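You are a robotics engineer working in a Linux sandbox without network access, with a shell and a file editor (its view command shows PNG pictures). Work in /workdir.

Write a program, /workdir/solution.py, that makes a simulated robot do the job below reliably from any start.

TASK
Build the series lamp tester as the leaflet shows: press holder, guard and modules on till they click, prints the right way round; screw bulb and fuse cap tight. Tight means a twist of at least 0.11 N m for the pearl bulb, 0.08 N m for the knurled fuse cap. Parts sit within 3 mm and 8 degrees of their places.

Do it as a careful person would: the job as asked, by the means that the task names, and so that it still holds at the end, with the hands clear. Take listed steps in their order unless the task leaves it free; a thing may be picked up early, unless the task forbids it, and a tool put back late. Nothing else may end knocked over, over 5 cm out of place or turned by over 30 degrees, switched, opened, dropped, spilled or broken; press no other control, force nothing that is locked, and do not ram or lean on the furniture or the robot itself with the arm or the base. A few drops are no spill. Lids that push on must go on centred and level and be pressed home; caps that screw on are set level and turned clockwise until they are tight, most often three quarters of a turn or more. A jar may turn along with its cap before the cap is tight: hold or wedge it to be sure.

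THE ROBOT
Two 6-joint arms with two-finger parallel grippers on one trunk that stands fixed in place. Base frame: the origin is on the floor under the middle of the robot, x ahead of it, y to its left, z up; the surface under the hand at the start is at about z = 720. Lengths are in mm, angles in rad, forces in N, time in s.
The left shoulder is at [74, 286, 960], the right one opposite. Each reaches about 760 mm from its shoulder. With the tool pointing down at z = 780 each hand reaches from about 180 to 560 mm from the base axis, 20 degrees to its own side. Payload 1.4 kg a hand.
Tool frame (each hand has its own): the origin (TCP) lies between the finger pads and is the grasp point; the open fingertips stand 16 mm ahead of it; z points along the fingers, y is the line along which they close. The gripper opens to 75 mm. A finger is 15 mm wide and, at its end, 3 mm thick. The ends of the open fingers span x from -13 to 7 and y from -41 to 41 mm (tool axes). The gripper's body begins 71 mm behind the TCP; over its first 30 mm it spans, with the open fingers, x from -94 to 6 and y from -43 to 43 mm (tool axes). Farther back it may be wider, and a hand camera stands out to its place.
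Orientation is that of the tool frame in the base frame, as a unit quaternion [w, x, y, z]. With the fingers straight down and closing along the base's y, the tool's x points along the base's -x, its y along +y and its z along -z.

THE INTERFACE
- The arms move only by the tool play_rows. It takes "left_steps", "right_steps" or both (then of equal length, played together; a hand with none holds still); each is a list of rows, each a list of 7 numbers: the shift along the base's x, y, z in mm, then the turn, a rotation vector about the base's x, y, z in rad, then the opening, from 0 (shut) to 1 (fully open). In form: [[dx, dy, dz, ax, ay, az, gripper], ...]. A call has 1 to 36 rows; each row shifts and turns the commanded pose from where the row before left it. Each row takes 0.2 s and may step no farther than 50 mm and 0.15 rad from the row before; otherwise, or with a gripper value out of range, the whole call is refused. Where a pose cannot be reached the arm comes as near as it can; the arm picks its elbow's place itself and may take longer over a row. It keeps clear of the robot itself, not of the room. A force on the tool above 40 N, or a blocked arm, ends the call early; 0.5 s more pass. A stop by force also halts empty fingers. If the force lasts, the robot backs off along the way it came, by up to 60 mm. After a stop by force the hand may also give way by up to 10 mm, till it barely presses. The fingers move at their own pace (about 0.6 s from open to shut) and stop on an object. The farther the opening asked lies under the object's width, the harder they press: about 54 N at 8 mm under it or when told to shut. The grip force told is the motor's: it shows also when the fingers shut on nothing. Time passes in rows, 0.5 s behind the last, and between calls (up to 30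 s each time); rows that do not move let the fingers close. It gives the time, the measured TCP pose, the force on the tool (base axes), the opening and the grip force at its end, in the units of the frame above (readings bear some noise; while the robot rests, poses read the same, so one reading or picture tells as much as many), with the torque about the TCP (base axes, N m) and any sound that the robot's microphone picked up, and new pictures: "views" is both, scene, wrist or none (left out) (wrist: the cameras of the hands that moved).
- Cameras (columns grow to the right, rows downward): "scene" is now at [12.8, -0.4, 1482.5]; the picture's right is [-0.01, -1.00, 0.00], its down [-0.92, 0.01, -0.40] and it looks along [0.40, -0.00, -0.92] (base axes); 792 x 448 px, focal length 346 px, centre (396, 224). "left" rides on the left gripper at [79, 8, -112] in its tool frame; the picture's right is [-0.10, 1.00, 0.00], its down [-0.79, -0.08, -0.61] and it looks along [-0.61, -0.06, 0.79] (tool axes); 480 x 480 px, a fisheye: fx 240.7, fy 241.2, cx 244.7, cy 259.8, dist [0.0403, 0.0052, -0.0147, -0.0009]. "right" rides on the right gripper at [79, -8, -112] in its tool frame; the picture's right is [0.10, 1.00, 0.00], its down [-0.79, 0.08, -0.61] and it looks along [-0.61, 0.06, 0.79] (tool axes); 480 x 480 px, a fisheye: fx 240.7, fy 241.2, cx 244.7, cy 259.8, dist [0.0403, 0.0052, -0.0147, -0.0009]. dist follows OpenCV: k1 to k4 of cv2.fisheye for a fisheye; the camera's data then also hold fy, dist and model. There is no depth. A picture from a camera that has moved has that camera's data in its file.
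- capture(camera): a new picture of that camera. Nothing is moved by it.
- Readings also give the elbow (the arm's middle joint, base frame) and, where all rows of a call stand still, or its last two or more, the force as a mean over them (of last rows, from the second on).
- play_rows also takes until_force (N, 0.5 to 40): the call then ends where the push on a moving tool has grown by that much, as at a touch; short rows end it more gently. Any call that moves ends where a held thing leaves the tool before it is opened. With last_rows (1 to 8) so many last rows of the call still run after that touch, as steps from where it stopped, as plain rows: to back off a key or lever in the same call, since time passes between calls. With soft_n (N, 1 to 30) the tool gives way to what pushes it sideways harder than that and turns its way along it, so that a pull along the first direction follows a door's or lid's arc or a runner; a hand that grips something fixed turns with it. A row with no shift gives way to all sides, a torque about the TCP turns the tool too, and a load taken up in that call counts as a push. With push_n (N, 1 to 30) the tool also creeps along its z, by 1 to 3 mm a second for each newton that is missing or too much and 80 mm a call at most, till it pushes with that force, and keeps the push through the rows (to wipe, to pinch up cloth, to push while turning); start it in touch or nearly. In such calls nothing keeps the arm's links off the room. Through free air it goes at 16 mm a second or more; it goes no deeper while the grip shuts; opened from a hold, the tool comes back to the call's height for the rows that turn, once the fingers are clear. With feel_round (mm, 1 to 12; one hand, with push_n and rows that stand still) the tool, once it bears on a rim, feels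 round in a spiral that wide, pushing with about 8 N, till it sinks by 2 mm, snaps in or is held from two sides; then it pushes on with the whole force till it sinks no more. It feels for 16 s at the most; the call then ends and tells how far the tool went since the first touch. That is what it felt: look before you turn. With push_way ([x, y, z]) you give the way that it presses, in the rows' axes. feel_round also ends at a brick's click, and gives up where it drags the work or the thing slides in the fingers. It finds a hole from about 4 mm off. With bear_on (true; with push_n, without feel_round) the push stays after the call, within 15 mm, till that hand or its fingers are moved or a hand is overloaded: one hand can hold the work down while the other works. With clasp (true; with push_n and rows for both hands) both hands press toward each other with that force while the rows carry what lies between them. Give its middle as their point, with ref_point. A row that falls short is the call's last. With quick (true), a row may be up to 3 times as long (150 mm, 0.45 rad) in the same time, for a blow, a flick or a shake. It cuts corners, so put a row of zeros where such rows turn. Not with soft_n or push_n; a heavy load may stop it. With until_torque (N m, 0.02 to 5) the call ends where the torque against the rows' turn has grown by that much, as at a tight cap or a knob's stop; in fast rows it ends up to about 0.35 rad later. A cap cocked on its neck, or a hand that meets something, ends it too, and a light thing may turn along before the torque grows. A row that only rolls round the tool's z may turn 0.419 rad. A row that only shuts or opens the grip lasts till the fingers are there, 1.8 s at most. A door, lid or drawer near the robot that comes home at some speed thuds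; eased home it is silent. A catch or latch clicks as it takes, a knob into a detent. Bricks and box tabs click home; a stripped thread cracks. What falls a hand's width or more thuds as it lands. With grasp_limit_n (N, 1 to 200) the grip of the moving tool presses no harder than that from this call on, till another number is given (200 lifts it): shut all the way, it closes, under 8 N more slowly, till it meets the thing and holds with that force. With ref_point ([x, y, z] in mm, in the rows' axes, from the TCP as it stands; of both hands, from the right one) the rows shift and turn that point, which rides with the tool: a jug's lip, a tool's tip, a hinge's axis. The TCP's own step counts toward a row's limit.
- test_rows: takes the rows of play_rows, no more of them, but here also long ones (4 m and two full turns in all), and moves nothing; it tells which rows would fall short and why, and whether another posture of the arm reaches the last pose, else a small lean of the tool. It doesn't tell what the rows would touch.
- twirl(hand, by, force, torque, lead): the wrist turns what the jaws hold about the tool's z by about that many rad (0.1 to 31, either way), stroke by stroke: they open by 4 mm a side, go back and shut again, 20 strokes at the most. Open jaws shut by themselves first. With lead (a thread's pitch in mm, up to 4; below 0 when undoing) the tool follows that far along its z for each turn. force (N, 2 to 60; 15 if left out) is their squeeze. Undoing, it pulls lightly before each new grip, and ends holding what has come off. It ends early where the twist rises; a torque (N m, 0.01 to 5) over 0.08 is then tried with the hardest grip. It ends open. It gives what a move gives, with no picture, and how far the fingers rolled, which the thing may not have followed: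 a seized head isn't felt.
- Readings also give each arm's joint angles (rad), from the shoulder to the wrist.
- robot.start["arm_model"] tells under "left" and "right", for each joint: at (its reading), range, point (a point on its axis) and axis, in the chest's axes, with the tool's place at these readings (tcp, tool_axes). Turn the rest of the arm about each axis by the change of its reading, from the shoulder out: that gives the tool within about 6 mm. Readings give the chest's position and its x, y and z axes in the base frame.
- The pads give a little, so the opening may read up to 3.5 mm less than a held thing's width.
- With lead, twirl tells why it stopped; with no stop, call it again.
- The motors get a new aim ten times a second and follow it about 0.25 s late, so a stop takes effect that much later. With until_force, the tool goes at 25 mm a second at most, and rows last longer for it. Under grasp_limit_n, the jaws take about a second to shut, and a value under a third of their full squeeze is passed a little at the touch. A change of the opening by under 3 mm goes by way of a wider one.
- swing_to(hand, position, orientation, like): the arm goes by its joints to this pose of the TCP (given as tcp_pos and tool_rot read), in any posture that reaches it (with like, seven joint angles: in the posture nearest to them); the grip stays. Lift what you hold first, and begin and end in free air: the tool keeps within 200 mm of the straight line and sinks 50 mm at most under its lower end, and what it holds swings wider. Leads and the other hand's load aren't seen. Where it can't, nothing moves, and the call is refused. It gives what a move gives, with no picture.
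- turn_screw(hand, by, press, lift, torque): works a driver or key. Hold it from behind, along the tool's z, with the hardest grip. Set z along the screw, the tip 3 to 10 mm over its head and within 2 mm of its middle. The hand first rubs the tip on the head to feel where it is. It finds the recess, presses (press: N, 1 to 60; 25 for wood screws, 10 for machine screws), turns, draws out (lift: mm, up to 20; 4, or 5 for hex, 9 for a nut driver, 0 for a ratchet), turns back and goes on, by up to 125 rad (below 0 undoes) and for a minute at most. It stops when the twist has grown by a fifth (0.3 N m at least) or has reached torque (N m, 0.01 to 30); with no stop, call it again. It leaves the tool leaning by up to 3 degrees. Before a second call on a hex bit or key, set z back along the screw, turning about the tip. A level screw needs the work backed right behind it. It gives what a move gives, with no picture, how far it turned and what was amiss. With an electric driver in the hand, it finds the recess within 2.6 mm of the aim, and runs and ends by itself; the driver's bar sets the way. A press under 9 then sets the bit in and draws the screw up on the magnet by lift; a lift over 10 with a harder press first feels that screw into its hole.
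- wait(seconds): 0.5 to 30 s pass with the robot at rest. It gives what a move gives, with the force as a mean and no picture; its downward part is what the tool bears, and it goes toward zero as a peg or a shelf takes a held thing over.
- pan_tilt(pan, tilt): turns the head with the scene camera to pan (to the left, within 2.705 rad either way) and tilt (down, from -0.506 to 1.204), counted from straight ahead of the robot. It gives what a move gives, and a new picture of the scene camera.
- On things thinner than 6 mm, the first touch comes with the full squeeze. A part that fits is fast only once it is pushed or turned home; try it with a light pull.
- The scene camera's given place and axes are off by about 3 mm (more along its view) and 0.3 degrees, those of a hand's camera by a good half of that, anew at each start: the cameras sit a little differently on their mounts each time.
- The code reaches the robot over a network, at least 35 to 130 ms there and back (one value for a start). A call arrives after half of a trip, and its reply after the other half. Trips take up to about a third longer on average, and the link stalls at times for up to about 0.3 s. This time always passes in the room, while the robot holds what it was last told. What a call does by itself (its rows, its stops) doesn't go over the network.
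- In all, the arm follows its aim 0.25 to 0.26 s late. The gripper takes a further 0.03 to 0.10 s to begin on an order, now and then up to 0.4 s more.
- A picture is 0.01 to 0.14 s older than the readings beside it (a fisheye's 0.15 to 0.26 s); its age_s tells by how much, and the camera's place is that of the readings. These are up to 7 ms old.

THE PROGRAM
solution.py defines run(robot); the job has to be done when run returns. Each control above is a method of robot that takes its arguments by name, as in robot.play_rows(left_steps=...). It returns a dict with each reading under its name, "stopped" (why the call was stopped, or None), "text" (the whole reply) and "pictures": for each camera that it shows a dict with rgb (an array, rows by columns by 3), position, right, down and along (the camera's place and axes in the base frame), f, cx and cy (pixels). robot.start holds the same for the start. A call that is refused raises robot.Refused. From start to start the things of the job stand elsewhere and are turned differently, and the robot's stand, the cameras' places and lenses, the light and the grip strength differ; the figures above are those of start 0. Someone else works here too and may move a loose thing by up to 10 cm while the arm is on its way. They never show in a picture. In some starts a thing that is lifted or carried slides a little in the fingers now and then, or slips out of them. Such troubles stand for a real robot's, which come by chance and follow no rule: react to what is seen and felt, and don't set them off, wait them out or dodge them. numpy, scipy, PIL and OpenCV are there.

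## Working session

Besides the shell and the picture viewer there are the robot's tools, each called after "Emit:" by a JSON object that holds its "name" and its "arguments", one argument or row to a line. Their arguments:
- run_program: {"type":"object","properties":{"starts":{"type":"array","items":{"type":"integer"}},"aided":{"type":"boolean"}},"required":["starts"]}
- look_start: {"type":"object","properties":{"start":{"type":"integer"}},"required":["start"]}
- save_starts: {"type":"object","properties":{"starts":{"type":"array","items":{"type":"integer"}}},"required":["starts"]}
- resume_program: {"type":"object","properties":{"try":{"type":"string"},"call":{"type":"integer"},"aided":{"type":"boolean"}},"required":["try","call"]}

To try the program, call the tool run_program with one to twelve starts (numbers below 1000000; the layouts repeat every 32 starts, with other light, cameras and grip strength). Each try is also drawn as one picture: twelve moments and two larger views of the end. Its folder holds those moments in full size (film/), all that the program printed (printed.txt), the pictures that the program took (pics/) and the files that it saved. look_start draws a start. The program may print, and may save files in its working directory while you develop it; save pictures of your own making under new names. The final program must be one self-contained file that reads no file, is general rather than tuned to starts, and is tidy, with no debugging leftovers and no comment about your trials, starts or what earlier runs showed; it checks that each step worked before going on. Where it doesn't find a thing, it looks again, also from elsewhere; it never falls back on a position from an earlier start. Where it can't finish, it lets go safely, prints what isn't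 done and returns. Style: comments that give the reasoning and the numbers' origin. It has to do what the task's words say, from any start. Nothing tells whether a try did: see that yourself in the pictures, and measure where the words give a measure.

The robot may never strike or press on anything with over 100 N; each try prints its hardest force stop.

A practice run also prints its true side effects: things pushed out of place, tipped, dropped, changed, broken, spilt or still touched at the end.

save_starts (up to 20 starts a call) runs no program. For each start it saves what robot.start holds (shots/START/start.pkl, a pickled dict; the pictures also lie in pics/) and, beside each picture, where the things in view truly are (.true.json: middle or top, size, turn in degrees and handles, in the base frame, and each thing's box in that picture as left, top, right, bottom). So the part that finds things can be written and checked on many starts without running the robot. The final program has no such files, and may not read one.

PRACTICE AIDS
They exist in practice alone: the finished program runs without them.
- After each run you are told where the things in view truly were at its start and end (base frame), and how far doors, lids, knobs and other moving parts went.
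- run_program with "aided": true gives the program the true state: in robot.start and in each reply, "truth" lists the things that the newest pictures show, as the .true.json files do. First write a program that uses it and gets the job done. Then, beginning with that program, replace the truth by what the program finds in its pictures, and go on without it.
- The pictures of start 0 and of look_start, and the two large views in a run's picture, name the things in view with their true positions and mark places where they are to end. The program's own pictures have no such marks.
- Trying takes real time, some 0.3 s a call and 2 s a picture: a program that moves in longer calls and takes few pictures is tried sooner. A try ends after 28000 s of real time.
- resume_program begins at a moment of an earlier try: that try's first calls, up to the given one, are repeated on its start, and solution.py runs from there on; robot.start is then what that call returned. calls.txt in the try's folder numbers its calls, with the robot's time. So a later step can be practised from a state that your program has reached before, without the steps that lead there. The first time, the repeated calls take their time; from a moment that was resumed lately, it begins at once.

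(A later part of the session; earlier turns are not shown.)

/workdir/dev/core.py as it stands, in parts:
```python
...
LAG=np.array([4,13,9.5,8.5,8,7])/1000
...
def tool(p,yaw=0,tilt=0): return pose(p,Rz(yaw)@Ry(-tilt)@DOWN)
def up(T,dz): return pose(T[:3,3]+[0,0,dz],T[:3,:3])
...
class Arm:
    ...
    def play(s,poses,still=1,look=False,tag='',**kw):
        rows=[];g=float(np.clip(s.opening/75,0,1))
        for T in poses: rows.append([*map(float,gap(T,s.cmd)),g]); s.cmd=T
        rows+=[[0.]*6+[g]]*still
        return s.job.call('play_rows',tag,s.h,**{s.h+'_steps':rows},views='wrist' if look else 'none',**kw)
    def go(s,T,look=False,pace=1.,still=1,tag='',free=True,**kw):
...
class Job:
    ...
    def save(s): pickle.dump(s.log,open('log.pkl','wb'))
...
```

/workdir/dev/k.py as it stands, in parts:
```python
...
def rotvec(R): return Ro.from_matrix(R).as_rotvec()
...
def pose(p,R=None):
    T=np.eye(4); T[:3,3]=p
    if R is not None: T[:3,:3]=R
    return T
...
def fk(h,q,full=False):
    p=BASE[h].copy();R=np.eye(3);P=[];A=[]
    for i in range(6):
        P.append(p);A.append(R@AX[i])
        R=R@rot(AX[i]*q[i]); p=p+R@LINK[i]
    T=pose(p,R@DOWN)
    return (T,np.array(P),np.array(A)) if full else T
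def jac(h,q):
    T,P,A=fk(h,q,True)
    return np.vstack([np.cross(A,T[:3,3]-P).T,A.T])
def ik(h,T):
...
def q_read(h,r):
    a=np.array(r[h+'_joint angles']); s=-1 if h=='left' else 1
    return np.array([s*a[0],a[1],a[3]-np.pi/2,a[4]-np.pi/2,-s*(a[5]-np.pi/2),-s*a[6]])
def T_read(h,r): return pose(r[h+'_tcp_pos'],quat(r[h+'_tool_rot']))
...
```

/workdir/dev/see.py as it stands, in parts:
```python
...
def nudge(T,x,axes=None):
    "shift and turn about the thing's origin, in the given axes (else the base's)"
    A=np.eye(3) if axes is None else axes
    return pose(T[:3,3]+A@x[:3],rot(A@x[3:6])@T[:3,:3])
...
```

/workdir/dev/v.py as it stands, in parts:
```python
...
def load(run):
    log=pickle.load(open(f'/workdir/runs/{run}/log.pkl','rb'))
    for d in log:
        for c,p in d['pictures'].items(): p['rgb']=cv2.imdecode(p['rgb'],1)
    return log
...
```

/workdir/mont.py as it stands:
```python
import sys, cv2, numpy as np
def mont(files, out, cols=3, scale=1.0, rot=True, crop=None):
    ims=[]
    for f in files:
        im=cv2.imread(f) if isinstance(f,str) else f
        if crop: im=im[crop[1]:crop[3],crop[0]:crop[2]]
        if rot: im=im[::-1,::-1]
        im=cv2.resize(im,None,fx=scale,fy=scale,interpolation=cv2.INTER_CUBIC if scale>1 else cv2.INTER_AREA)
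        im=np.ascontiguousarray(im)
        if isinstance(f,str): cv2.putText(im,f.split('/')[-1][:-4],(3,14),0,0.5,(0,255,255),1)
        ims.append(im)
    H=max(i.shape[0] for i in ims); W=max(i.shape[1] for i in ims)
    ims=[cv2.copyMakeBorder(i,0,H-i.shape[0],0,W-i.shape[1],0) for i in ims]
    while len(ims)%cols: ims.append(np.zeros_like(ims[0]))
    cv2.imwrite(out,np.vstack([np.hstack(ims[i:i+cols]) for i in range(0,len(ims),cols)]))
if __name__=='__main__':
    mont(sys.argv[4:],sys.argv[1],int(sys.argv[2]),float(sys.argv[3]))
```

```bash
cd /workdir/dev
python3 -c "
from v import *
np.set_printoptions(precision=3)
for run in ('007_start1','007_start12','008_start1','008_start12'):
  log=load(run)
  X=[];Y=[]
  for k,d in enumerate(log):
    h=d['hand']
    if 'push_n' in d['kw'] or d['stopped']: break
    q=ik(h,T_read(h,d)); dq=ik(h,d['cmd'])-q; J=jac(h,q); J[:3]/=1000
    F=d.get(h+'_wrist_force'); tau=-J.T@np.r_[F,d[h+'_ft_torque']]
    X.append(dq);Y.append(tau)
  X=np.array(X);Y=np.array(Y)
  print(run,len(X),[np.polyfit(X[:,i],Y[:,i],1).round(2).tolist() for i in range(6)],[round(np.corrcoef(X[:,i],Y[:,i])[0,1],2) for i in range(6)])
"
```

```text
007_start1 165 [[11.82, -0.01], [15.41, -0.05], [37.97, -0.06], [-3.64, -0.09], [1.89, -0.01], [3.41, -0.0]] [np.float64(0.28), np.float64(0.41), np.float64(0.64), np.float64(-0.09), np.float64(0.12), np.float64(0.37)]
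007_start12 165 [[12.8, -0.0], [15.04, -0.02], [34.59, -0.01], [-7.79, -0.11], [0.38, -0.01], [3.8, -0.0]] [np.float64(0.25), np.float64(0.37), np.float64(0.67), np.float64(-0.24), np.float64(0.02), np.float64(0.41)]
008_start1 15 [[4.55, 0.08], [21.25, -0.12], [41.02, -0.21], [-13.45, -0.21], [0.33, 0.03], [1.99, -0.01]] [np.float64(0.06), np.float64(0.51), np.float64(0.71), np.float64(-0.24), np.float64(0.02), np.float64(0.39)]
008_start12 15 [[25.42, -0.01], [2.81, -0.05], [27.44, -0.28], [-14.91, -0.27], [-3.15, 0.0], [3.46, -0.03]] [np.float64(0.37), np.float64(0.09), np.float64(0.57), np.float64(-0.3), np.float64(-0.17), np.float64(0.45)]
```

```bash
cat > /workdir/solution.py <<'E'
import sys; sys.path.insert(0,'/workdir/dev')
from exp import *
def run(robot):
    j=Job(robot)
    try: work(j)
    finally: j.save()
def work(j):
    arm=j.arms['right']; h='right'
    T=tool([480,-150,850],0,.3); arm.go(T,free=False)
    q=ik(h,T)
    # staircase
    for a in list(np.arange(0,2.6,.25))+list(np.arange(2.5,-2.6,-.25))+list(np.arange(-2.5,2.6,.25)):
        arm.play([fk(h,q+a*LAG)],1,tag='stair')
    rng=np.random.default_rng(1)
    for tag,pat in (('d1',[2,-1.7,1.4,-1.2,1.0,-.8,.6,0]),('d2',[1.6,1.6,-1.3,-1.3,1.1,1.1,-.9,-.9,.7,.7,0]),('d3',[3,-2.6,2.2,-1.9,1.6,-1.4,1.2,-1,.8,-.6,0])):
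        for k in range(8):
            q1=ik(h,pose(T[:3,3]+rng.uniform(-4,4,3),T[:3,:3]))
            arm.play([fk(h,q1+a*LAG) for a in pat],1,tag=tag)
    # press on the table
    arm.opening=0
    T=tool([250,-330,790],0,.0); arm.go(up(T,80),free=False); arm.go(T,free=False); arm.go(up(T,-50),pace=.4,free=False)
    for g in ([0,0,-10],[0,0,-20],[0,0,-30],[8,0,-30],[-8,0,-30],[0,8,-30],[0,-8,-30],[0,0,-30,.04,0,0],[0,0,-30,-.04,0,0],[0,0,-30,0,.04,0],[0,0,-30,0,-.04,0],[0,0,-30,0,0,.06],[0,0,-30,0,0,-.06],[0,0,-20],[0,0,0],[0,0,20]):
        arm.play([nudge(up(T,-50),np.r_[g,0,0,0][:6])],3,tag='press'); print(g,j.r['right_tcp_pos'],j.r['right_wrist_force'],j.r['right_ft_torque'])
E
```

```text
(no output)
```

Emit:
{"name": "run_program", "arguments": {
  "starts": [1,2,3,5],
  "aided": true
}}

```text
start 1: the program crashed; ended at 99 s after 71 calls; force stops 0; side effects: none; picture: runs/010_start1/film.png
truly, at the start (base frame, mm): beige fuse middle [409.0, -284.0, 739.0], turned -84.0 degrees; voltmeter middle [526.0, -357.0, 753.0], turned -84.0 degrees; switch module middle [512.0, -278.0, 754.0], turned -84.0 degrees; outlet module middle [432.0, -372.0, 751.0], turned -84.0 degrees; knurled fuse cap middle [322.0, -188.0, 731.0], turned -133.0 degrees; lamp holder middle [359.0, 316.0, 773.0], turned -82.0 degrees; pearl bulb middle [464.0, 106.0, 757.0], turned -117.0 degrees; bulb guard middle [454.0, 290.0, 794.0], turned -82.0 degrees; lamp parts pad middle [409.0, 283.0, 732.0], turned -82.0 degrees; tester case middle [465.0, -100.0, 750.0], turned -90.0 degrees; module pad middle [473.0, -328.0, 728.0], turned -84.0 degrees
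truly, at the end (base frame, mm): beige fuse middle [409.0, -284.0, 739.0], turned -84.0 degrees; voltmeter middle [526.0, -357.0, 753.0], turned -84.0 degrees; switch module middle [512.0, -278.0, 754.0], turned -84.0 degrees; outlet module middle [432.0, -372.0, 751.0], turned -84.0 degrees; knurled fuse cap middle [322.0, -188.0, 731.0], turned -133.0 degrees; lamp holder middle [359.0, 316.0, 773.0], turned -82.0 degrees; pearl bulb middle [464.0, 106.0, 757.0], turned -117.0 degrees; bulb guard middle [454.0, 290.0, 794.0], turned -82.0 degrees; tester case middle [465.0, -100.0, 750.0], turned -90.0 degrees; module pad middle [473.0, -328.0, 728.0], turned -84.0 degrees; lamp parts pad middle [409.0, 283.0, 732.0], turned -82.0 degrees; lamp tester leaflet middle [753.0, -126.0, 853.0], turned -96.0 degrees
Traceback (most recent call last):
  File "solution.py", line 5, in run
    try: work(j)
         ~~~~^^^
  File "solution.py", line 18, in work
    arm.play([fk(h,q1+a*LAG) for a in pat],1,tag=tag)
    ~~~~~~~~^^^^^^^^^^^^^^^^^^^^^^^^^^^^^^^^^^^^^^^^^
  File "/workdir/dev/core.py", line 57, in play
    return s.job.call('play_rows',tag,s.h,**{s.h+'_steps':rows},views='wrist' if look else 'none',**kw)
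           ~~~~~~~~~~^^^^^^^^^^^^^^^^^^^^^^^^^^^^^^^^^^^^^^^^^^^^^^^^^^^^^^^^^^^^^^^^^^^^^^^^^^^^^^^^^^
  File "/workdir/dev/core.py", line 86, in call
    r=getattr(s.robot,fn)(**kw); s.r={**s.r,**r}; s.r['pictures']=r.get('pictures') or {}
Refused: row 2 steps farther than a row can; nothing moved

start 2: the program crashed; ended at 97 s after 71 calls; force stops 0; side effects: none; picture: runs/010_start2/film.png
truly, at the start (base frame, mm): beige fuse middle [379.0, -138.0, 739.0], turned -84.0 degrees; voltmeter middle [496.0, -210.0, 753.0], turned -84.0 degrees; switch module middle [482.0, -131.0, 754.0], turned -84.0 degrees; outlet module middle [402.0, -226.0, 751.0], turned -84.0 degrees; knurled fuse cap middle [336.0, -44.0, 731.0], turned -116.0 degrees; lamp holder middle [367.0, 423.0, 773.0], turned -70.0 degrees; pearl bulb middle [354.0, 233.0, 757.0], turned -175.0 degrees; bulb guard middle [465.0, 416.0, 794.0], turned -70.0 degrees; module pad middle [442.0, -181.0, 728.0], turned -84.0 degrees; tester case middle [465.0, 50.0, 750.0], turned -90.0 degrees; lamp parts pad middle [423.0, 401.0, 732.0], turned -70.0 degrees
truly, at the end (base frame, mm): beige fuse middle [379.0, -138.0, 739.0], turned -84.0 degrees; voltmeter middle [496.0, -210.0, 753.0], turned -84.0 degrees; switch module middle [482.0, -131.0, 754.0], turned -84.0 degrees; outlet module middle [402.0, -226.0, 751.0], turned -84.0 degrees; knurled fuse cap middle [336.0, -44.0, 731.0], turned -116.0 degrees; lamp holder middle [367.0, 423.0, 773.0], turned -70.0 degrees; pearl bulb middle [354.0, 233.0, 757.0], turned -175.0 degrees; bulb guard middle [465.0, 416.0, 794.0], turned -70.0 degrees; module pad middle [442.0, -181.0, 728.0], turned -84.0 degrees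; tester case middle [465.0, 50.0, 750.0], turned -90.0 degrees; lamp tester leaflet middle [767.0, 108.0, 853.0], turned -71.0 degrees; lamp parts pad middle [423.0, 401.0, 732.0], turned -70.0 degrees
Traceback (most recent call last):
  File "solution.py", line 5, in run
    try: work(j)
         ~~~~^^^
  File "solution.py", line 18, in work
    arm.play([fk(h,q1+a*LAG) for a in pat],1,tag=tag)
    ~~~~~~~~^^^^^^^^^^^^^^^^^^^^^^^^^^^^^^^^^^^^^^^^^
  File "/workdir/dev/core.py", line 57, in play
    return s.job.call('play_rows',tag,s.h,**{s.h+'_steps':rows},views='wrist' if look else 'none',**kw)
           ~~~~~~~~~~^^^^^^^^^^^^^^^^^^^^^^^^^^^^^^^^^^^^^^^^^^^^^^^^^^^^^^^^^^^^^^^^^^^^^^^^^^^^^^^^^^
  File "/workdir/dev/core.py", line 86, in call
    r=getattr(s.robot,fn)(**kw); s.r={**s.r,**r}; s.r['pictures']=r.get('pictures') or {}
Refused: row 2 steps farther than a row can; nothing moved

start 3: the program crashed; ended at 97 s after 71 calls; force stops 0; side effects: none; picture: runs/010_start3/film.png
truly, at the start (base frame, mm): beige fuse middle [403.0, -174.0, 739.0], turned -105.0 degrees; voltmeter middle [486.0, -284.0, 753.0], turned -105.0 degrees; switch module middle [502.0, -205.0, 754.0], turned -105.0 degrees; outlet module middle [393.0, -264.0, 751.0], turned -105.0 degrees; knurled fuse cap middle [346.0, -97.0, 731.0], turned 41.0 degrees; lamp holder middle [412.0, 418.0, 773.0], turned -72.0 degrees; pearl bulb middle [343.0, 219.0, 757.0], turned 132.0 degrees; bulb guard middle [510.0, 407.0, 794.0], turned -72.0 degrees; module pad middle [447.0, -237.0, 728.0], turned -105.0 degrees; tester case middle [465.0, 0.0, 750.0], turned -90.0 degrees; lamp parts pad middle [467.0, 393.0, 732.0], turned -72.0 degrees; lamp tester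 leaflet middle [760.0, -81.0, 853.0], turned -98.0 degrees
truly, at the end (base frame, mm): beige fuse middle [403.0, -174.0, 739.0], turned -105.0 degrees; voltmeter middle [486.0, -284.0, 753.0], turned -105.0 degrees; switch module middle [502.0, -205.0, 754.0], turned -105.0 degrees; outlet module middle [393.0, -264.0, 751.0], turned -105.0 degrees; knurled fuse cap middle [346.0, -97.0, 731.0], turned 41.0 degrees; lamp holder middle [412.0, 418.0, 773.0], turned -72.0 degrees; pearl bulb middle [343.0, 219.0, 757.0], turned 132.0 degrees; bulb guard middle [510.0, 407.0, 794.0], turned -72.0 degrees; module pad middle [447.0, -237.0, 728.0], turned -105.0 degrees; tester case middle [465.0, 0.0, 750.0], turned -90.0 degrees; lamp tester leaflet middle [760.0, -81.0, 853.0], turned -98.0 degrees; lamp parts pad middle [467.0, 393.0, 732.0], turned -72.0 degrees
Traceback (most recent call last):
  File "solution.py", line 5, in run
    try: work(j)
         ~~~~^^^
  File "solution.py", line 18, in work
    arm.play([fk(h,q1+a*LAG) for a in pat],1,tag=tag)
    ~~~~~~~~^^^^^^^^^^^^^^^^^^^^^^^^^^^^^^^^^^^^^^^^^
  File "/workdir/dev/core.py", line 57, in play
    return s.job.call('play_rows',tag,s.h,**{s.h+'_steps':rows},views='wrist' if look else 'none',**kw)
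           ~~~~~~~~~~^^^^^^^^^^^^^^^^^^^^^^^^^^^^^^^^^^^^^^^^^^^^^^^^^^^^^^^^^^^^^^^^^^^^^^^^^^^^^^^^^^
  File "/workdir/dev/core.py", line 86, in call
    r=getattr(s.robot,fn)(**kw); s.r={**s.r,**r}; s.r['pictures']=r.get('pictures') or {}
Refused: row 2 steps farther than a row can; nothing moved

start 5: the program crashed; ended at 96 s after 71 calls; force stops 0; side effects: none; picture: runs/010_start5/film.png
truly, at the start (base frame, mm): beige fuse middle [408.0, -221.0, 739.0], turned -103.0 degrees; voltmeter middle [495.0, -328.0, 753.0], turned -103.0 degrees; switch module middle [508.0, -248.0, 754.0], turned -103.0 degrees; outlet module middle [401.0, -312.0, 751.0], turned -103.0 degrees; knurled fuse cap middle [371.0, 26.0, 731.0], turned 44.0 degrees; lamp holder middle [450.0, 323.0, 773.0], turned -104.0 degrees; pearl bulb middle [574.0, 77.0, 757.0], turned 100.0 degrees; bulb guard middle [528.0, 262.0, 794.0], turned -104.0 degrees; module pad middle [454.0, -283.0, 728.0], turned -103.0 degrees; tester case middle [465.0, -50.0, 750.0], turned -90.0 degrees; lamp parts pad middle [484.0, 273.0, 732.0], turned -104.0 degrees
truly, at the end (base frame, mm): beige fuse middle [408.0, -221.0, 739.0], turned -103.0 degrees; voltmeter middle [495.0, -328.0, 753.0], turned -103.0 degrees; switch module middle [508.0, -248.0, 754.0], turned -103.0 degrees; outlet module middle [401.0, -312.0, 751.0], turned -103.0 degrees; knurled fuse cap middle [371.0, 26.0, 731.0], turned 44.0 degrees; lamp holder middle [450.0, 323.0, 773.0], turned -104.0 degrees; pearl bulb middle [574.0, 77.0, 757.0], turned 100.0 degrees; bulb guard middle [528.0, 262.0, 794.0], turned -104.0 degrees; tester case middle [465.0, -50.0, 750.0], turned -90.0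 degrees; module pad middle [454.0, -283.0, 728.0], turned -103.0 degrees; lamp parts pad middle [484.0, 273.0, 732.0], turned -104.0 degrees; lamp tester leaflet middle [794.0, -58.0, 853.0], turned -93.0 degrees
Traceback (most recent call last):
  File "solution.py", line 5, in run
    try: work(j)
         ~~~~^^^
  File "solution.py", line 18, in work
    arm.play([fk(h,q1+a*LAG) for a in pat],1,tag=tag)
    ~~~~~~~~^^^^^^^^^^^^^^^^^^^^^^^^^^^^^^^^^^^^^^^^^
  File "/workdir/dev/core.py", line 57, in play
    return s.job.call('play_rows',tag,s.h,**{s.h+'_steps':rows},views='wrist' if look else 'none',**kw)
           ~~~~~~~~~~^^^^^^^^^^^^^^^^^^^^^^^^^^^^^^^^^^^^^^^^^^^^^^^^^^^^^^^^^^^^^^^^^^^^^^^^^^^^^^^^^^
  File "/workdir/dev/core.py", line 86, in call
    r=getattr(s.robot,fn)(**kw); s.r={**s.r,**r}; s.r['pictures']=r.get('pictures') or {}
Refused: row 2 steps farther than a row can; nothing moved
```

```bash
cd /workdir/dev && cat > a13.py <<'E'
from v import *
from core import LAG
np.set_printoptions(precision=1)
def qbest(h,d):
    q0=q_read(h,d); T=T_read(h,d); F=fk(h,q0); J=jac(h,q0)
    g=np.r_[T[:3,3]-F[:3,3],rotvec(T[:3,:3]@F[:3,:3].T)]
    W=np.diag([1/.15]*3+[1/.001]*3)
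    A=np.vstack([W@J,np.eye(6)/.0005]); return q0+np.linalg.lstsq(A,np.r_[W@g,np.zeros(6)],rcond=None)[0]
if __name__=='__main__':
 for run in ('010_start1','010_start2','010_start3','010_start5'):
  log=load(run); h='right'
  from core import tool
  q=ik(h,tool([480,-150,850],0,.3))
  print(run)
  if run in('010_start1',):
   for d in log:
    if d['tag']=='stair': print(((ik(h,d['cmd'])-q)/LAG)[0].round(2),(ik(h,T_read(h,d))-q)*1000,(q_read(h,d)-q)*1000,(ik(h,d['cmd'])-ik(h,T_read(h,d)))*1000,d['right_wrist_force'],d['right_ft_torque'])
  S=np.array([(ik(h,d['cmd'])-ik(h,T_read(h,d)))*1000 for d in log if d['tag']=='stair']); print('half width',(S[-5:].mean(0)-S[26:31].mean(0))/2,'mid',(S[-5:].mean(0)+S[26:31].mean(0))/2)
  for tag in('d1','d2'):
    E=np.array([T_read(h,d)[:3,3]-d['cmd'][:3,3] for d in log if d['tag']==tag]); print(tag,E.mean(0),E.std(0).round(2).tolist())
E
python3 a13.py
```

```text
010_start1
-0.0 [-3.3 -4.1  6.8 -2.6  2.5 -1.1] [-2.5 -3.2  3.8 -0.3  2.9 -0.9] [ 3.3  4.1 -6.8  2.6 -2.5  1.1] [0.6, 0.5, 1.1] [-0.01, 0.01, 0.02]
0.25 [-3.6 -3.7  6.2 -3.2  4.8  1. ] [-2.5 -3.2  3.8 -2.3  2.9  1.1] [ 4.6  7.  -3.9  5.3 -2.8  0.8] [0.9, 0.7, 0.7] [0.02, -0.01, -0.03]
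0.5 [-1.  -2.6  4.7 -2.   2.4  0.6] [-1.5 -3.2  3.8 -0.3  2.9  1.1] [3.  9.1 0.  6.2 1.6 2.9] [0.8, 0.6, 0.4] [0.01, 0.0, -0.04]
0.75 [-0.7 -2.2  5.7  0.4  3.7 -0. ] [-1.5 -1.2  4.8  1.7  2.9  1.1] [ 3.7 12.   1.4  6.   2.3  5.3] [0.9, -1.0, 1.7] [0.0, 0.0, 0.01]
1.0 [-0.9  2.4  3.7  3.7  6.   1.6] [-1.5  2.8  4.8  3.7  4.9  1.1] [ 4.9 10.6  5.8  4.8  2.   5.4] [-0.9, -0.9, 1.2] [0.04, -0.03, -0.01]
1.25 [-0.8  2.6  8.9  1.8  8.1  7.1] [-1.5  3.8  8.8  3.7  8.9  8.1] [ 5.8 13.7  3.   8.8  1.9  1.6] [0.5, 0.0, 1.1] [0.01, -0.03, -0.06]
1.5 [-0.1  6.5  9.5  5.5  8.6  5.9] [ 0.5  5.8 10.8  4.7  8.9  8.1] [ 6.1 13.   4.7  7.3  3.4  4.6] [0.1, -0.1, 0.9] [-0.01, -0.05, 0.0]
1.75 [ 0.9 10.3 14.  10.9 12.1 11.9] [ 2.5 10.8 15.8 10.7  9.9 11.1] [ 6.1 12.4  2.6  4.   1.9  0.4] [-2.5, -1.0, 1.1] [0.01, 0.0, -0.01]
2.0 [ 3.4 14.8 15.6 14.1 10.7 11.2] [ 4.5 14.8 15.8 13.7  9.9 11.1] [ 4.6 11.2  3.4  2.9  5.3  2.8] [-0.8, -0.7, 0.4] [-0.04, -0.02, 0.01]
2.25 [ 5.7 18.9 15.3 19.2  9.5 12.7] [ 5.5 19.8 15.8 18.7  9.9 11.1] [ 3.3 10.4  6.1 -0.1  8.5  3.1] [-0.3, -1.2, 0.4] [-0.02, -0.03, -0.02]
2.5 [ 4.8 21.6 14.2 21.4 17.3 12.5] [ 5.5 19.8 16.8 18.7 16.9 11.1] [ 5.2 10.9  9.6 -0.1  2.7  5. ] [0.4, 0.0, 0.7] [-0.02, -0.01, 0.0]
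2.5 [ 4.6 21.1 15.  21.  17.3 12.6] [ 4.5 19.8 16.8 18.7 16.9 11.1] [ 5.4 11.4  8.8  0.2  2.7  4.9] [1.0, 0.9, 1.4] [-0.01, 0.0, -0.02]
2.25 [ 4.4 21.8 14.3 23.  18.  12.7] [ 5.5 21.8 15.8 20.7 15.9 11.1] [ 4.6  7.5  7.1 -3.9 -0.   3.1] [-1.9, -0.3, -0.4] [-0.02, 0.01, -0.02]
2.0 [ 4.3 20.5 16.  20.6 17.4 12.9] [ 4.5 21.8 15.8 20.7 16.9 13.1] [ 3.7  5.5  3.  -3.6 -1.4  1.1] [-1.0, -0.4, -0.2] [-0.02, -0.01, 0.02]
1.75 [ 3.8 21.4 14.5 21.2 17.5 13.4] [ 4.5 21.8 15.8 18.7 15.9 11.1] [ 3.2  1.3  2.1 -6.3 -3.5 -1.1] [-2.7, -0.8, -0.5] [0.0, -0.03, 0.01]
1.5 [ 5.  20.6 15.2 20.2 14.8 12.6] [ 5.5 19.8 15.8 18.7 15.9 11.1] [ 1.  -1.1 -0.9 -7.5 -2.8 -2.1] [-1.1, -0.9, 0.1] [-0.02, -0.02, 0.0]
1.25 [ 3.5 19.  16.2 13.5 16.6 12.2] [ 4.5 19.8 15.8 13.7 15.9 11.1] [ 1.5 -2.7 -4.4 -2.9 -6.6 -3.5] [0.8, 0.1, 0.5] [0.0, 0.05, 0.01]
1.0 [ 2.1 20.  13.7 14.5 12.  10.1] [ 2.5 19.8 15.8 13.7 11.9  9.1] [ 1.9 -7.  -4.2 -6.  -4.  -3.1] [1.6, 1.0, 0.3] [-0.02, 0.05, -0.03]
0.75 [ 1.9 19.1 13.5  9.4 11.8  8.7] [ 2.5 19.8 11.8 10.7  9.9  9.1] [ 1.1 -9.3 -6.4 -3.  -5.8 -3.4] [0.2, -0.3, -0.4] [0.05, 0.02, 0.01]
0.5 [ 2.1 20.  11.2 11.6  9.6  6.6] [ 2.5 19.8 11.8 10.7  8.9  8.1] [ -0.1 -13.5  -6.4  -7.4  -5.6  -3.1] [0.5, 0.6, -0.1] [0.01, 0.04, 0.04]
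0.25 [ 2.5 18.  14.1  5.6  5.4  5. ] [ 2.5 19.8 11.8  8.7  4.9  4.1] [ -1.5 -14.7 -11.7  -3.5  -3.4  -3.3] [-0.1, 0.7, -1.2] [-0.01, 0.05, 0.03]
-0.0 [ 1.2 16.7  8.3  7.   3.5  4.7] [ 0.5 15.8  8.8  6.7  4.9  4.1] [ -1.2 -16.7  -8.3  -7.   -3.5  -4.7] [-1.1, -0.1, -0.6] [0.0, 0.01, 0.0]
-0.25 [-0.2 15.2  2.2  7.6  5.4  4.3] [ 0.5 14.8  4.8  4.7  4.9  4.1] [ -0.8 -18.4  -4.6  -9.7  -7.4  -6. ] [-0.5, 0.9, -0.7] [-0.01, -0.02, 0.04]
-0.5 [ 0.4 10.1  1.8  4.7  4.4  4.2] [0.5 8.8 1.8 4.7 4.9 4.1] [ -2.4 -16.6  -6.6  -8.9  -8.4  -7.7] [-0.1, 1.1, -0.4] [0.02, 0.0, 0.04]
-0.75 [-0.7  6.1 -1.3  2.3  0.6  0.3] [-1.5  5.8 -2.2  3.7  1.9 -0.9] [ -2.3 -15.8  -5.8  -8.7  -6.6  -5.5] [-0.2, 0.3, -1.3] [-0.01, 0.01, 0.03]
-1.0 [-1.7  2.6 -3.  -1.4  1.7 -0.4] [-1.5  2.8 -3.2 -2.3  1.9 -0.9] [ -2.3 -15.6  -6.5  -7.1  -9.7  -6.6] [-1.8, -1.1, -1.2] [0.03, 0.02, -0.02]
-1.25 [-1.4  2.8 -9.9 -0.7 -5.7 -5.5] [-1.5  2.8 -9.2 -2.3 -5.1 -5.9] [ -3.6 -19.1  -1.9  -9.9  -4.3  -3.3] [-2.4, -0.5, -1.5] [0.04, 0.01, 0.04]
-1.5 [ -2.8  -2.1 -10.4  -8.9  -4.   -5.7] [ -2.5  -1.2 -10.2  -7.3  -5.1  -5.9] [ -3.2 -17.4  -3.9  -3.9  -8.   -4.8] [-0.5, -0.2, -1.0] [0.01, 0.04, 0.02]
-1.75 [ -2.5  -7.  -12.2 -11.1  -9.5  -6.5] [ -2.5  -6.2 -12.2 -10.3  -9.1  -5.9] [ -4.5 -15.7  -4.4  -3.8  -4.5  -5.7] [0.7, 0.6, -1.2] [0.02, 0.0, 0.0]
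-2.0 [ -3.4  -7.5 -13.6 -10.9 -10.9 -11.5] [ -2.5  -8.2 -12.2 -10.3 -12.1 -11.9] [ -4.6 -18.5  -5.4  -6.1  -5.1  -2.5] [0.6, 0.7, -0.3] [0.01, 0.02, 0.01]
-2.25 [ -6.2 -13.4 -16.4 -15.2 -10.6 -10. ] [ -6.5 -15.2 -14.2 -16.3 -10.1 -11.9] [ -2.8 -15.9  -5.   -3.9  -7.4  -5.8] [1.1, 1.1, -0.3] [0.0, 0.03, -0.01]
-2.5 [ -5.3 -16.4 -20.8 -16.1 -12.  -12.2] [ -4.5 -17.2 -19.2 -16.3 -12.1 -11.9] [ -4.7 -16.1  -3.   -5.2  -8.   -5.3] [2.7, 1.5, -1.3] [-0.03, 0.05, 0.05]
-2.5 [ -5.7 -16.6 -20.1 -16.6 -11.9 -11.8] [ -6.5 -17.2 -19.2 -16.3 -12.1 -11.9] [ -4.3 -15.9  -3.6  -4.6  -8.1  -5.7] [1.7, -0.2, -1.5] [0.02, 0.03, 0.03]
-2.25 [ -6.  -16.9 -21.6 -14.8 -11.8 -11.6] [ -6.5 -18.2 -19.2 -16.3 -12.1 -11.9] [ -3.  -12.3   0.3  -4.3  -6.2  -4.2] [0.5, 0.6, -0.3] [0.01, 0.05, 0.02]
-2.0 [ -5.7 -17.1 -21.3 -14.9 -11.9 -11.8] [ -6.5 -17.2 -19.2 -16.3 -12.1 -11.9] [-2.3 -8.9  2.3 -2.1 -4.1 -2.2] [0.8, 0.7, -0.1] [0.04, 0.0, 0.01]
-1.75 [ -5.4 -17.2 -20.7 -15.4 -12.  -12.1] [ -6.5 -17.2 -19.2 -16.3 -12.1 -11.9] [-1.6 -5.5  4.   0.5 -2.  -0.1] [0.1, 1.7, 0.1] [0.02, -0.01, 0.01]
-1.5 [ -5.6 -15.9 -22.8 -12.7 -11.3 -12.2] [ -6.5 -17.2 -19.2 -14.3 -10.1 -11.9] [-0.4 -3.6  8.6 -0.  -0.7  1.7] [0.3, -0.4, 0.0] [-0.03, 0.02, 0.02]
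-1.25 [ -2.6 -17.5 -16.9 -15.9 -13.3 -10.8] [ -2.5 -17.2 -17.2 -16.3 -12.1 -11.9] [-2.4  1.3  5.1  5.3  3.3  2. ] [0.7, 0.7, 1.8] [-0.03, 0.02, -0.02]
-1.0 [ -3.4 -17.9 -15.6 -11.3 -11.1 -10.7] [ -2.5 -17.2 -16.2 -12.3 -10.1 -11.9] [-0.6  4.9  6.1  2.8  3.1  3.7] [0.9, -0.4, 0.6] [-0.03, 0.02, 0.01]
-0.75 [ -3.  -16.6 -14.6  -9.3 -11.2  -7.2] [ -2.5 -17.2 -14.2 -10.3 -10.1  -7.9] [0.  6.9 7.5 2.9 5.2 2. ] [0.0, 0.5, 0.4] [-0.01, 0.0, -0.01]
-0.5 [ -2.4 -16.4 -11.8  -6.6  -8.7  -4.5] [ -2.5 -17.2 -10.2  -7.3  -9.1  -5.9] [0.4 9.9 7.1 2.3 4.7 1. ] [-0.9, -0.6, -0.4] [-0.02, -0.06, -0.05]
-0.25 [ -1.7 -14.9 -10.2  -6.5  -5.8  -5.9] [ -1.5 -15.2 -10.2  -5.3  -7.1  -5.9] [ 0.7 11.6  7.9  4.4  3.8  4.1] [0.8, -0.4, 1.0] [-0.02, 0.04, -0.01]
-0.0 [ -1.7 -12.5  -6.7  -6.5  -3.7  -6.5] [ -1.5 -13.2  -7.2  -5.3  -5.1  -5.9] [ 1.7 12.5  6.7  6.5  3.7  6.5] [-0.9, 0.1, -0.2] [0.02, -0.07, -0.03]
0.25 [-1.3 -9.1  0.1 -4.6 -1.4 -5.9] [-1.5 -8.2 -2.2 -2.3 -0.1 -4.9] [ 2.3 12.4  2.2  6.7  3.4  7.7] [1.6, 0.1, 0.5] [0.02, 0.01, -0.03]
0.5 [-0.1 -6.4 -0.7 -2.7 -0.1 -5.4] [-1.5 -6.2 -2.2 -2.3  1.9 -4.9] [ 2.1 12.9  5.4  7.   4.1  8.9] [0.7, 0.5, 1.4] [-0.03, 0.01, -0.06]
0.75 [-0.7 -1.4 -2.7  3.6  4.2  0.1] [ 0.5 -3.2 -0.2  1.7  2.9  1.1] [ 3.7 11.1  9.8  2.8  1.8  5.1] [-1.4, -0.1, 1.2] [0.0, -0.03, -0.02]
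1.0 [ 0.7 -3.1  9.4  0.2  2.3  0.7] [ 0.5 -3.2  8.8  1.7  2.9  1.1] [ 3.3 16.1  0.1  8.3  5.7  6.3] [-1.3, -0.9, 0.7] [-0.03, -0.02, -0.05]
1.25 [ 0.9  0.2 10.4  0.8  7.   5.6] [0.5 0.8 8.8 1.7 6.9 8.1] [ 4.1 16.   1.5  9.8  3.   3.1] [-1.6, -2.2, 1.5] [0.03, -0.03, -0.03]
1.5 [1.4 5.7 8.7 7.8 6.6 6.7] [ 0.5  5.8 10.8  6.7  6.9  6.1] [ 4.6 13.8  5.5  5.   5.4  3.8] [1.3, 1.0, 1.4] [-0.01, -0.02, -0.01]
1.75 [ 1.8  9.3 12.1  7.2  6.9  7.9] [ 2.5  8.8 13.8  6.7  6.9  6.1] [ 5.2 13.5  4.5  7.7  7.1  4.3] [-0.5, 0.1, 0.3] [0.02, -0.03, 0.0]
2.0 [ 1.1 15.  13.  11.3 13.4 11.3] [ 2.5 14.8 13.8 10.7 11.9 11.1] [ 6.9 11.   6.   5.7  2.6  2.7] [-0.1, -0.7, 0.9] [-0.03, -0.01, -0.01]
2.25 [ 3.7 16.6 24.9 15.1 12.9 12.1] [ 4.5 15.8 23.8 15.7 11.9 11.1] [ 5.3 12.7 -3.5  4.   5.1  3.7] [-2.1, -0.9, 0.4] [-0.02, -0.01, -0.03]
2.5 [ 6.2 19.5 22.7 18.2 14.1 13.3] [ 5.5 17.8 23.8 16.7 15.9 15.1] [ 3.8 13.   1.   3.   5.9  4.2] [-1.4, -0.5, 1.0] [-0.02, -0.04, 0.02]
half width [ 4.5 15.   3.4  5.3  5.5  4.1] mid [ 0.7 -2.2 -0.7 -0.2 -0.3 -0.3]
d1 [-1.3  0.  -2.1] [0.71, 0.81, 1.08]
d2 [-1.6  0.1 -1.9] [0.5, 0.64, 1.01]
010_start2
half width [ 3.2 13.4  5.9  3.5  7.6  4.6] mid [ 0.6 -1.5  0.6 -0.7 -1.7  0.8]
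d1 [-1.  -0.3 -1.3] [0.99, 0.87, 1.26]
d2 [-1.2 -0.1 -1.2] [0.55, 0.73, 1.0]
010_start3
half width [ 4.3 14.2  3.2  5.3  3.4  4.6] mid [-0.7 -1.7  0.9 -2.6 -0.4  1.1]
d1 [-1.8  0.  -1.7] [1.2, 1.09, 1.12]
d2 [-2.  -0.2 -1.7] [0.8, 1.25, 0.69]
010_start5
half width [ 3.6 14.4  5.1  5.   7.9  4.5] mid [-0.8 -3.3  0.5 -2.1 -0.9  0.6]
d1 [-1.3 -0.1 -2. ] [0.52, 0.79, 0.93]
d2 [-0.8  0.2 -1.7] [0.64, 0.88, 0.75]
```

```bash
cd /workdir/dev
python3 -c "
from v import *
log=load('008_start1')
for k,d in enumerate(log):
  if d['pictures']:
    t={t['name']:t for t in d['truth']}
    print(k+1,d['tag'],d['right_tcp_pos'],[(n[:4],t[n]['centre'],t[n]['foot_top_z'],t[n]['yaw'],t[n]['tilt']) for n in ('voltmeter','switch module','outlet module','tester case') if n in t and t[n]['centre'][1]>-200])
"
```

```text
2 case [404.2, -140.3, 900.0] [('test', [465.0, -100.0, 750.0], [720.0, 780.0], -90.0, 0)]
3 case [431.5, -172.1, 858.2] [('test', [465.0, -100.0, 750.0], [720.0, 780.0], -90.0, 0)]
5 voltmeter [524.4, -360.7, 807.3] [('test', [465.0, -100.0, 750.0], [720.0, 780.0], -90.0, 0)]
9 voltmeter held [522.8, -358.8, 866.8] [('test', [465.0, -100.0, 750.0], [720.0, 780.0], -90.0, 0)]
11 hover [494.4, -124.2, 820.6] [('volt', [494.0, -122.0, 802.0], [785.0, 819.0], -90.0, 0), ('test', [465.0, -100.0, 750.0], [720.0, 780.0], -90.0, 0)]
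12 near [492.2, -124.8, 810.2] [('volt', [492.0, -124.0, 791.0], [774.0, 808.0], -91.0, 1), ('test', [465.0, -100.0, 750.0], [720.0, 780.0], -90.0, 0)]
13 near [491.1, -123.2, 808.0] [('volt', [491.0, -123.0, 788.0], [771.0, 805.0], -91.0, 0), ('test', [465.0, -100.0, 750.0], [720.0, 780.0], -90.0, 0)]
14 near [490.5, -123.0, 808.1] [('volt', [490.0, -123.0, 788.0], [771.0, 806.0], -90.0, 1), ('test', [465.0, -100.0, 750.0], [720.0, 780.0], -90.0, 0)]
15 down [495.0, -120.5, 805.6] [('volt', [495.0, -120.0, 787.0], [769.0, 804.0], -90.0, 1), ('test', [465.0, -100.0, 750.0], [720.0, 780.0], -90.0, 0)]
16 feel [494.4, -121.7, 784.3] [('volt', [495.0, -122.0, 766.0], [749.0, 784.0], -90.0, 2), ('test', [465.0, -100.0, 750.0], [720.0, 780.0], -90.0, 0)]
17 push [494.5, -121.5, 783.1] [('volt', [495.0, -122.0, 766.0], [749.0, 784.0], -90.0, 2), ('test', [465.0, -100.0, 750.0], [720.0, 780.0], -90.0, 0)]
18 grip [496.0, -123.5, 783.1] [('volt', [495.0, -122.0, 766.0], [749.0, 783.0], -90.0, 0), ('test', [465.0, -100.0, 750.0], [720.0, 780.0], -90.0, 0)]
19 off [496.4, -123.8, 785.3] [('volt', [495.0, -122.0, 766.0], [749.0, 783.0], -90.0, 0), ('test', [465.0, -100.0, 750.0], [720.0, 780.0], -90.0, 0)]
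22 switch module [499.7, -281.1, 797.0] [('volt', [495.0, -125.0, 769.0], [750.0, 788.0], -90.0, 4), ('test', [465.0, -102.0, 750.0], [720.0, 780.0], -90.0, 0)]
26 switch module held [507.2, -280.1, 866.6] [('volt', [495.0, -125.0, 769.0], [750.0, 788.0], -90.0, 4), ('test', [465.0, -102.0, 750.0], [720.0, 780.0], -90.0, 0)]
28 hover [424.8, -100.7, 812.0] [('volt', [495.0, -125.0, 769.0], [751.0, 788.0], -90.0, 4), ('swit', [431.0, -98.0, 801.0], [781.0, 820.0], -89.0, 6), ('test', [465.0, -102.0, 750.0], [720.0, 780.0], -90.0, 0)]
29 near [422.3, -102.5, 802.3] [('volt', [495.0, -124.0, 766.0], [749.0, 783.0], -90.0, 0), ('swit', [428.0, -100.0, 791.0], [771.0, 810.0], -90.0, 7), ('test', [465.0, -102.0, 750.0], [720.0, 780.0], -90.0, 0)]
30 near [426.8, -102.3, 802.5] [('volt', [495.0, -124.0, 766.0], [749.0, 783.0], -90.0, 0), ('swit', [432.0, -99.0, 791.0], [772.0, 811.0], -90.0, 6), ('test', [465.0, -102.0, 750.0], [720.0, 780.0], -90.0, 0)]
31 near [425.1, -103.2, 803.2] [('volt', [495.0, -124.0, 766.0], [749.0, 783.0], -90.0, 0), ('swit', [431.0, -100.0, 792.0], [772.0, 811.0], -90.0, 7), ('test', [465.0, -102.0, 750.0], [720.0, 780.0], -90.0, 0)]
32 down [424.5, -102.6, 797.4] [('volt', [495.0, -124.0, 766.0], [749.0, 783.0], -90.0, 0), ('swit', [431.0, -100.0, 786.0], [767.0, 806.0], -90.0, 7), ('test', [465.0, -102.0, 750.0], [720.0, 780.0], -90.0, 0)]
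33 push [426.8, -101.8, 784.9] [('volt', [495.0, -124.0, 766.0], [749.0, 783.0], -90.0, 0), ('swit', [433.0, -100.0, 775.0], [756.0, 794.0], -90.0, 6), ('test', [465.0, -102.0, 750.0], [720.0, 780.0], -90.0, 0)]
34 grip [426.4, -105.8, 785.2] [('volt', [495.0, -124.0, 766.0], [749.0, 783.0], -90.0, 0), ('swit', [433.0, -100.0, 775.0], [756.0, 794.0], -90.0, 4), ('test', [465.0, -102.0, 750.0], [720.0, 780.0], -90.0, 0)]
35 off [423.3, -106.7, 787.7] [('volt', [495.0, -124.0, 766.0], [749.0, 783.0], -90.0, 0), ('swit', [433.0, -100.0, 775.0], [756.0, 794.0], -90.0, 3), ('test', [465.0, -102.0, 750.0], [720.0, 780.0], -90.0, 0)]
38 outlet module [427.9, -374.3, 804.0] [('volt', [495.0, -124.0, 766.0], [749.0, 783.0], -90.0, 0), ('swit', [431.0, -101.0, 776.0], [756.0, 795.0], -90.0, 5), ('test', [465.0, -102.0, 750.0], [720.0, 780.0], -90.0, 0)]
42 outlet module held [430.1, -373.8, 869.7] [('volt', [495.0, -124.0, 766.0], [749.0, 783.0], -90.0, 0), ('swit', [431.0, -101.0, 776.0], [756.0, 795.0], -90.0, 5), ('test', [465.0, -102.0, 750.0], [720.0, 780.0], -90.0, 0)]
44 hover [427.6, -168.1, 818.9] [('volt', [495.0, -124.0, 766.0], [749.0, 783.0], -90.0, 0), ('swit', [431.0, -101.0, 776.0], [756.0, 795.0], -90.0, 5), ('outl', [432.0, -168.0, 800.0], [784.0, 816.0], -90.0, 2), ('test', [465.0, -102.0, 750.0], [720.0, 780.0], -90.0, 0)]
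45 near [425.2, -169.4, 807.5] [('volt', [495.0, -124.0, 766.0], [749.0, 783.0], -90.0, 0), ('swit', [431.0, -101.0, 776.0], [756.0, 795.0], -90.0, 5), ('outl', [429.0, -168.0, 788.0], [772.0, 805.0], -90.0, 3), ('test', [465.0, -102.0, 750.0], [720.0, 780.0], -90.0, 0)]
46 near [425.9, -169.6, 807.7] [('volt', [495.0, -124.0, 766.0], [749.0, 783.0], -90.0, 0), ('swit', [431.0, -101.0, 776.0], [757.0, 795.0], -90.0, 5), ('outl', [430.0, -169.0, 788.0], [772.0, 805.0], -91.0, 2), ('test', [465.0, -102.0, 750.0], [720.0, 780.0], -90.0, 0)]
47 near [427.1, -167.1, 809.6] [('volt', [495.0, -124.0, 766.0], [749.0, 783.0], -90.0, 0), ('swit', [431.0, -101.0, 776.0], [757.0, 795.0], -90.0, 5), ('outl', [431.0, -167.0, 790.0], [774.0, 806.0], -91.0, 1), ('test', [465.0, -102.0, 750.0], [720.0, 780.0], -90.0, 0)]
48 down [426.8, -167.5, 802.7] [('volt', [495.0, -124.0, 766.0], [749.0, 783.0], -90.0, 0), ('swit', [431.0, -101.0, 776.0], [757.0, 795.0], -90.0, 5), ('outl', [431.0, -167.0, 784.0], [767.0, 800.0], -91.0, 2), ('test', [465.0, -102.0, 750.0], [720.0, 780.0], -90.0, 0)]
49 push [428.0, -167.2, 784.1] [('volt', [495.0, -124.0, 766.0], [749.0, 783.0], -90.0, 0), ('swit', [431.0, -101.0, 776.0], [757.0, 795.0], -90.0, 5), ('outl', [432.0, -168.0, 766.0], [750.0, 783.0], -91.0, 2), ('test', [465.0, -102.0, 750.0], [720.0, 780.0], -90.0, 0)]
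50 grip [428.0, -168.4, 785.8] [('volt', [495.0, -124.0, 766.0], [749.0, 783.0], -90.0, 0), ('swit', [431.0, -101.0, 776.0], [757.0, 795.0], -90.0, 5), ('outl', [432.0, -168.0, 766.0], [750.0, 783.0], -90.0, 2), ('test', [465.0, -102.0, 750.0], [720.0, 780.0], -90.0, 0)]
51 off [426.8, -166.8, 795.0] [('volt', [495.0, -124.0, 766.0], [749.0, 783.0], -90.0, 0), ('swit', [431.0, -101.0, 776.0], [757.0, 795.0], -90.0, 5), ('outl', [432.0, -168.0, 766.0], [750.0, 783.0], -90.0, 2), ('test', [465.0, -102.0, 750.0], [720.0, 780.0], -90.0, 0)]
```

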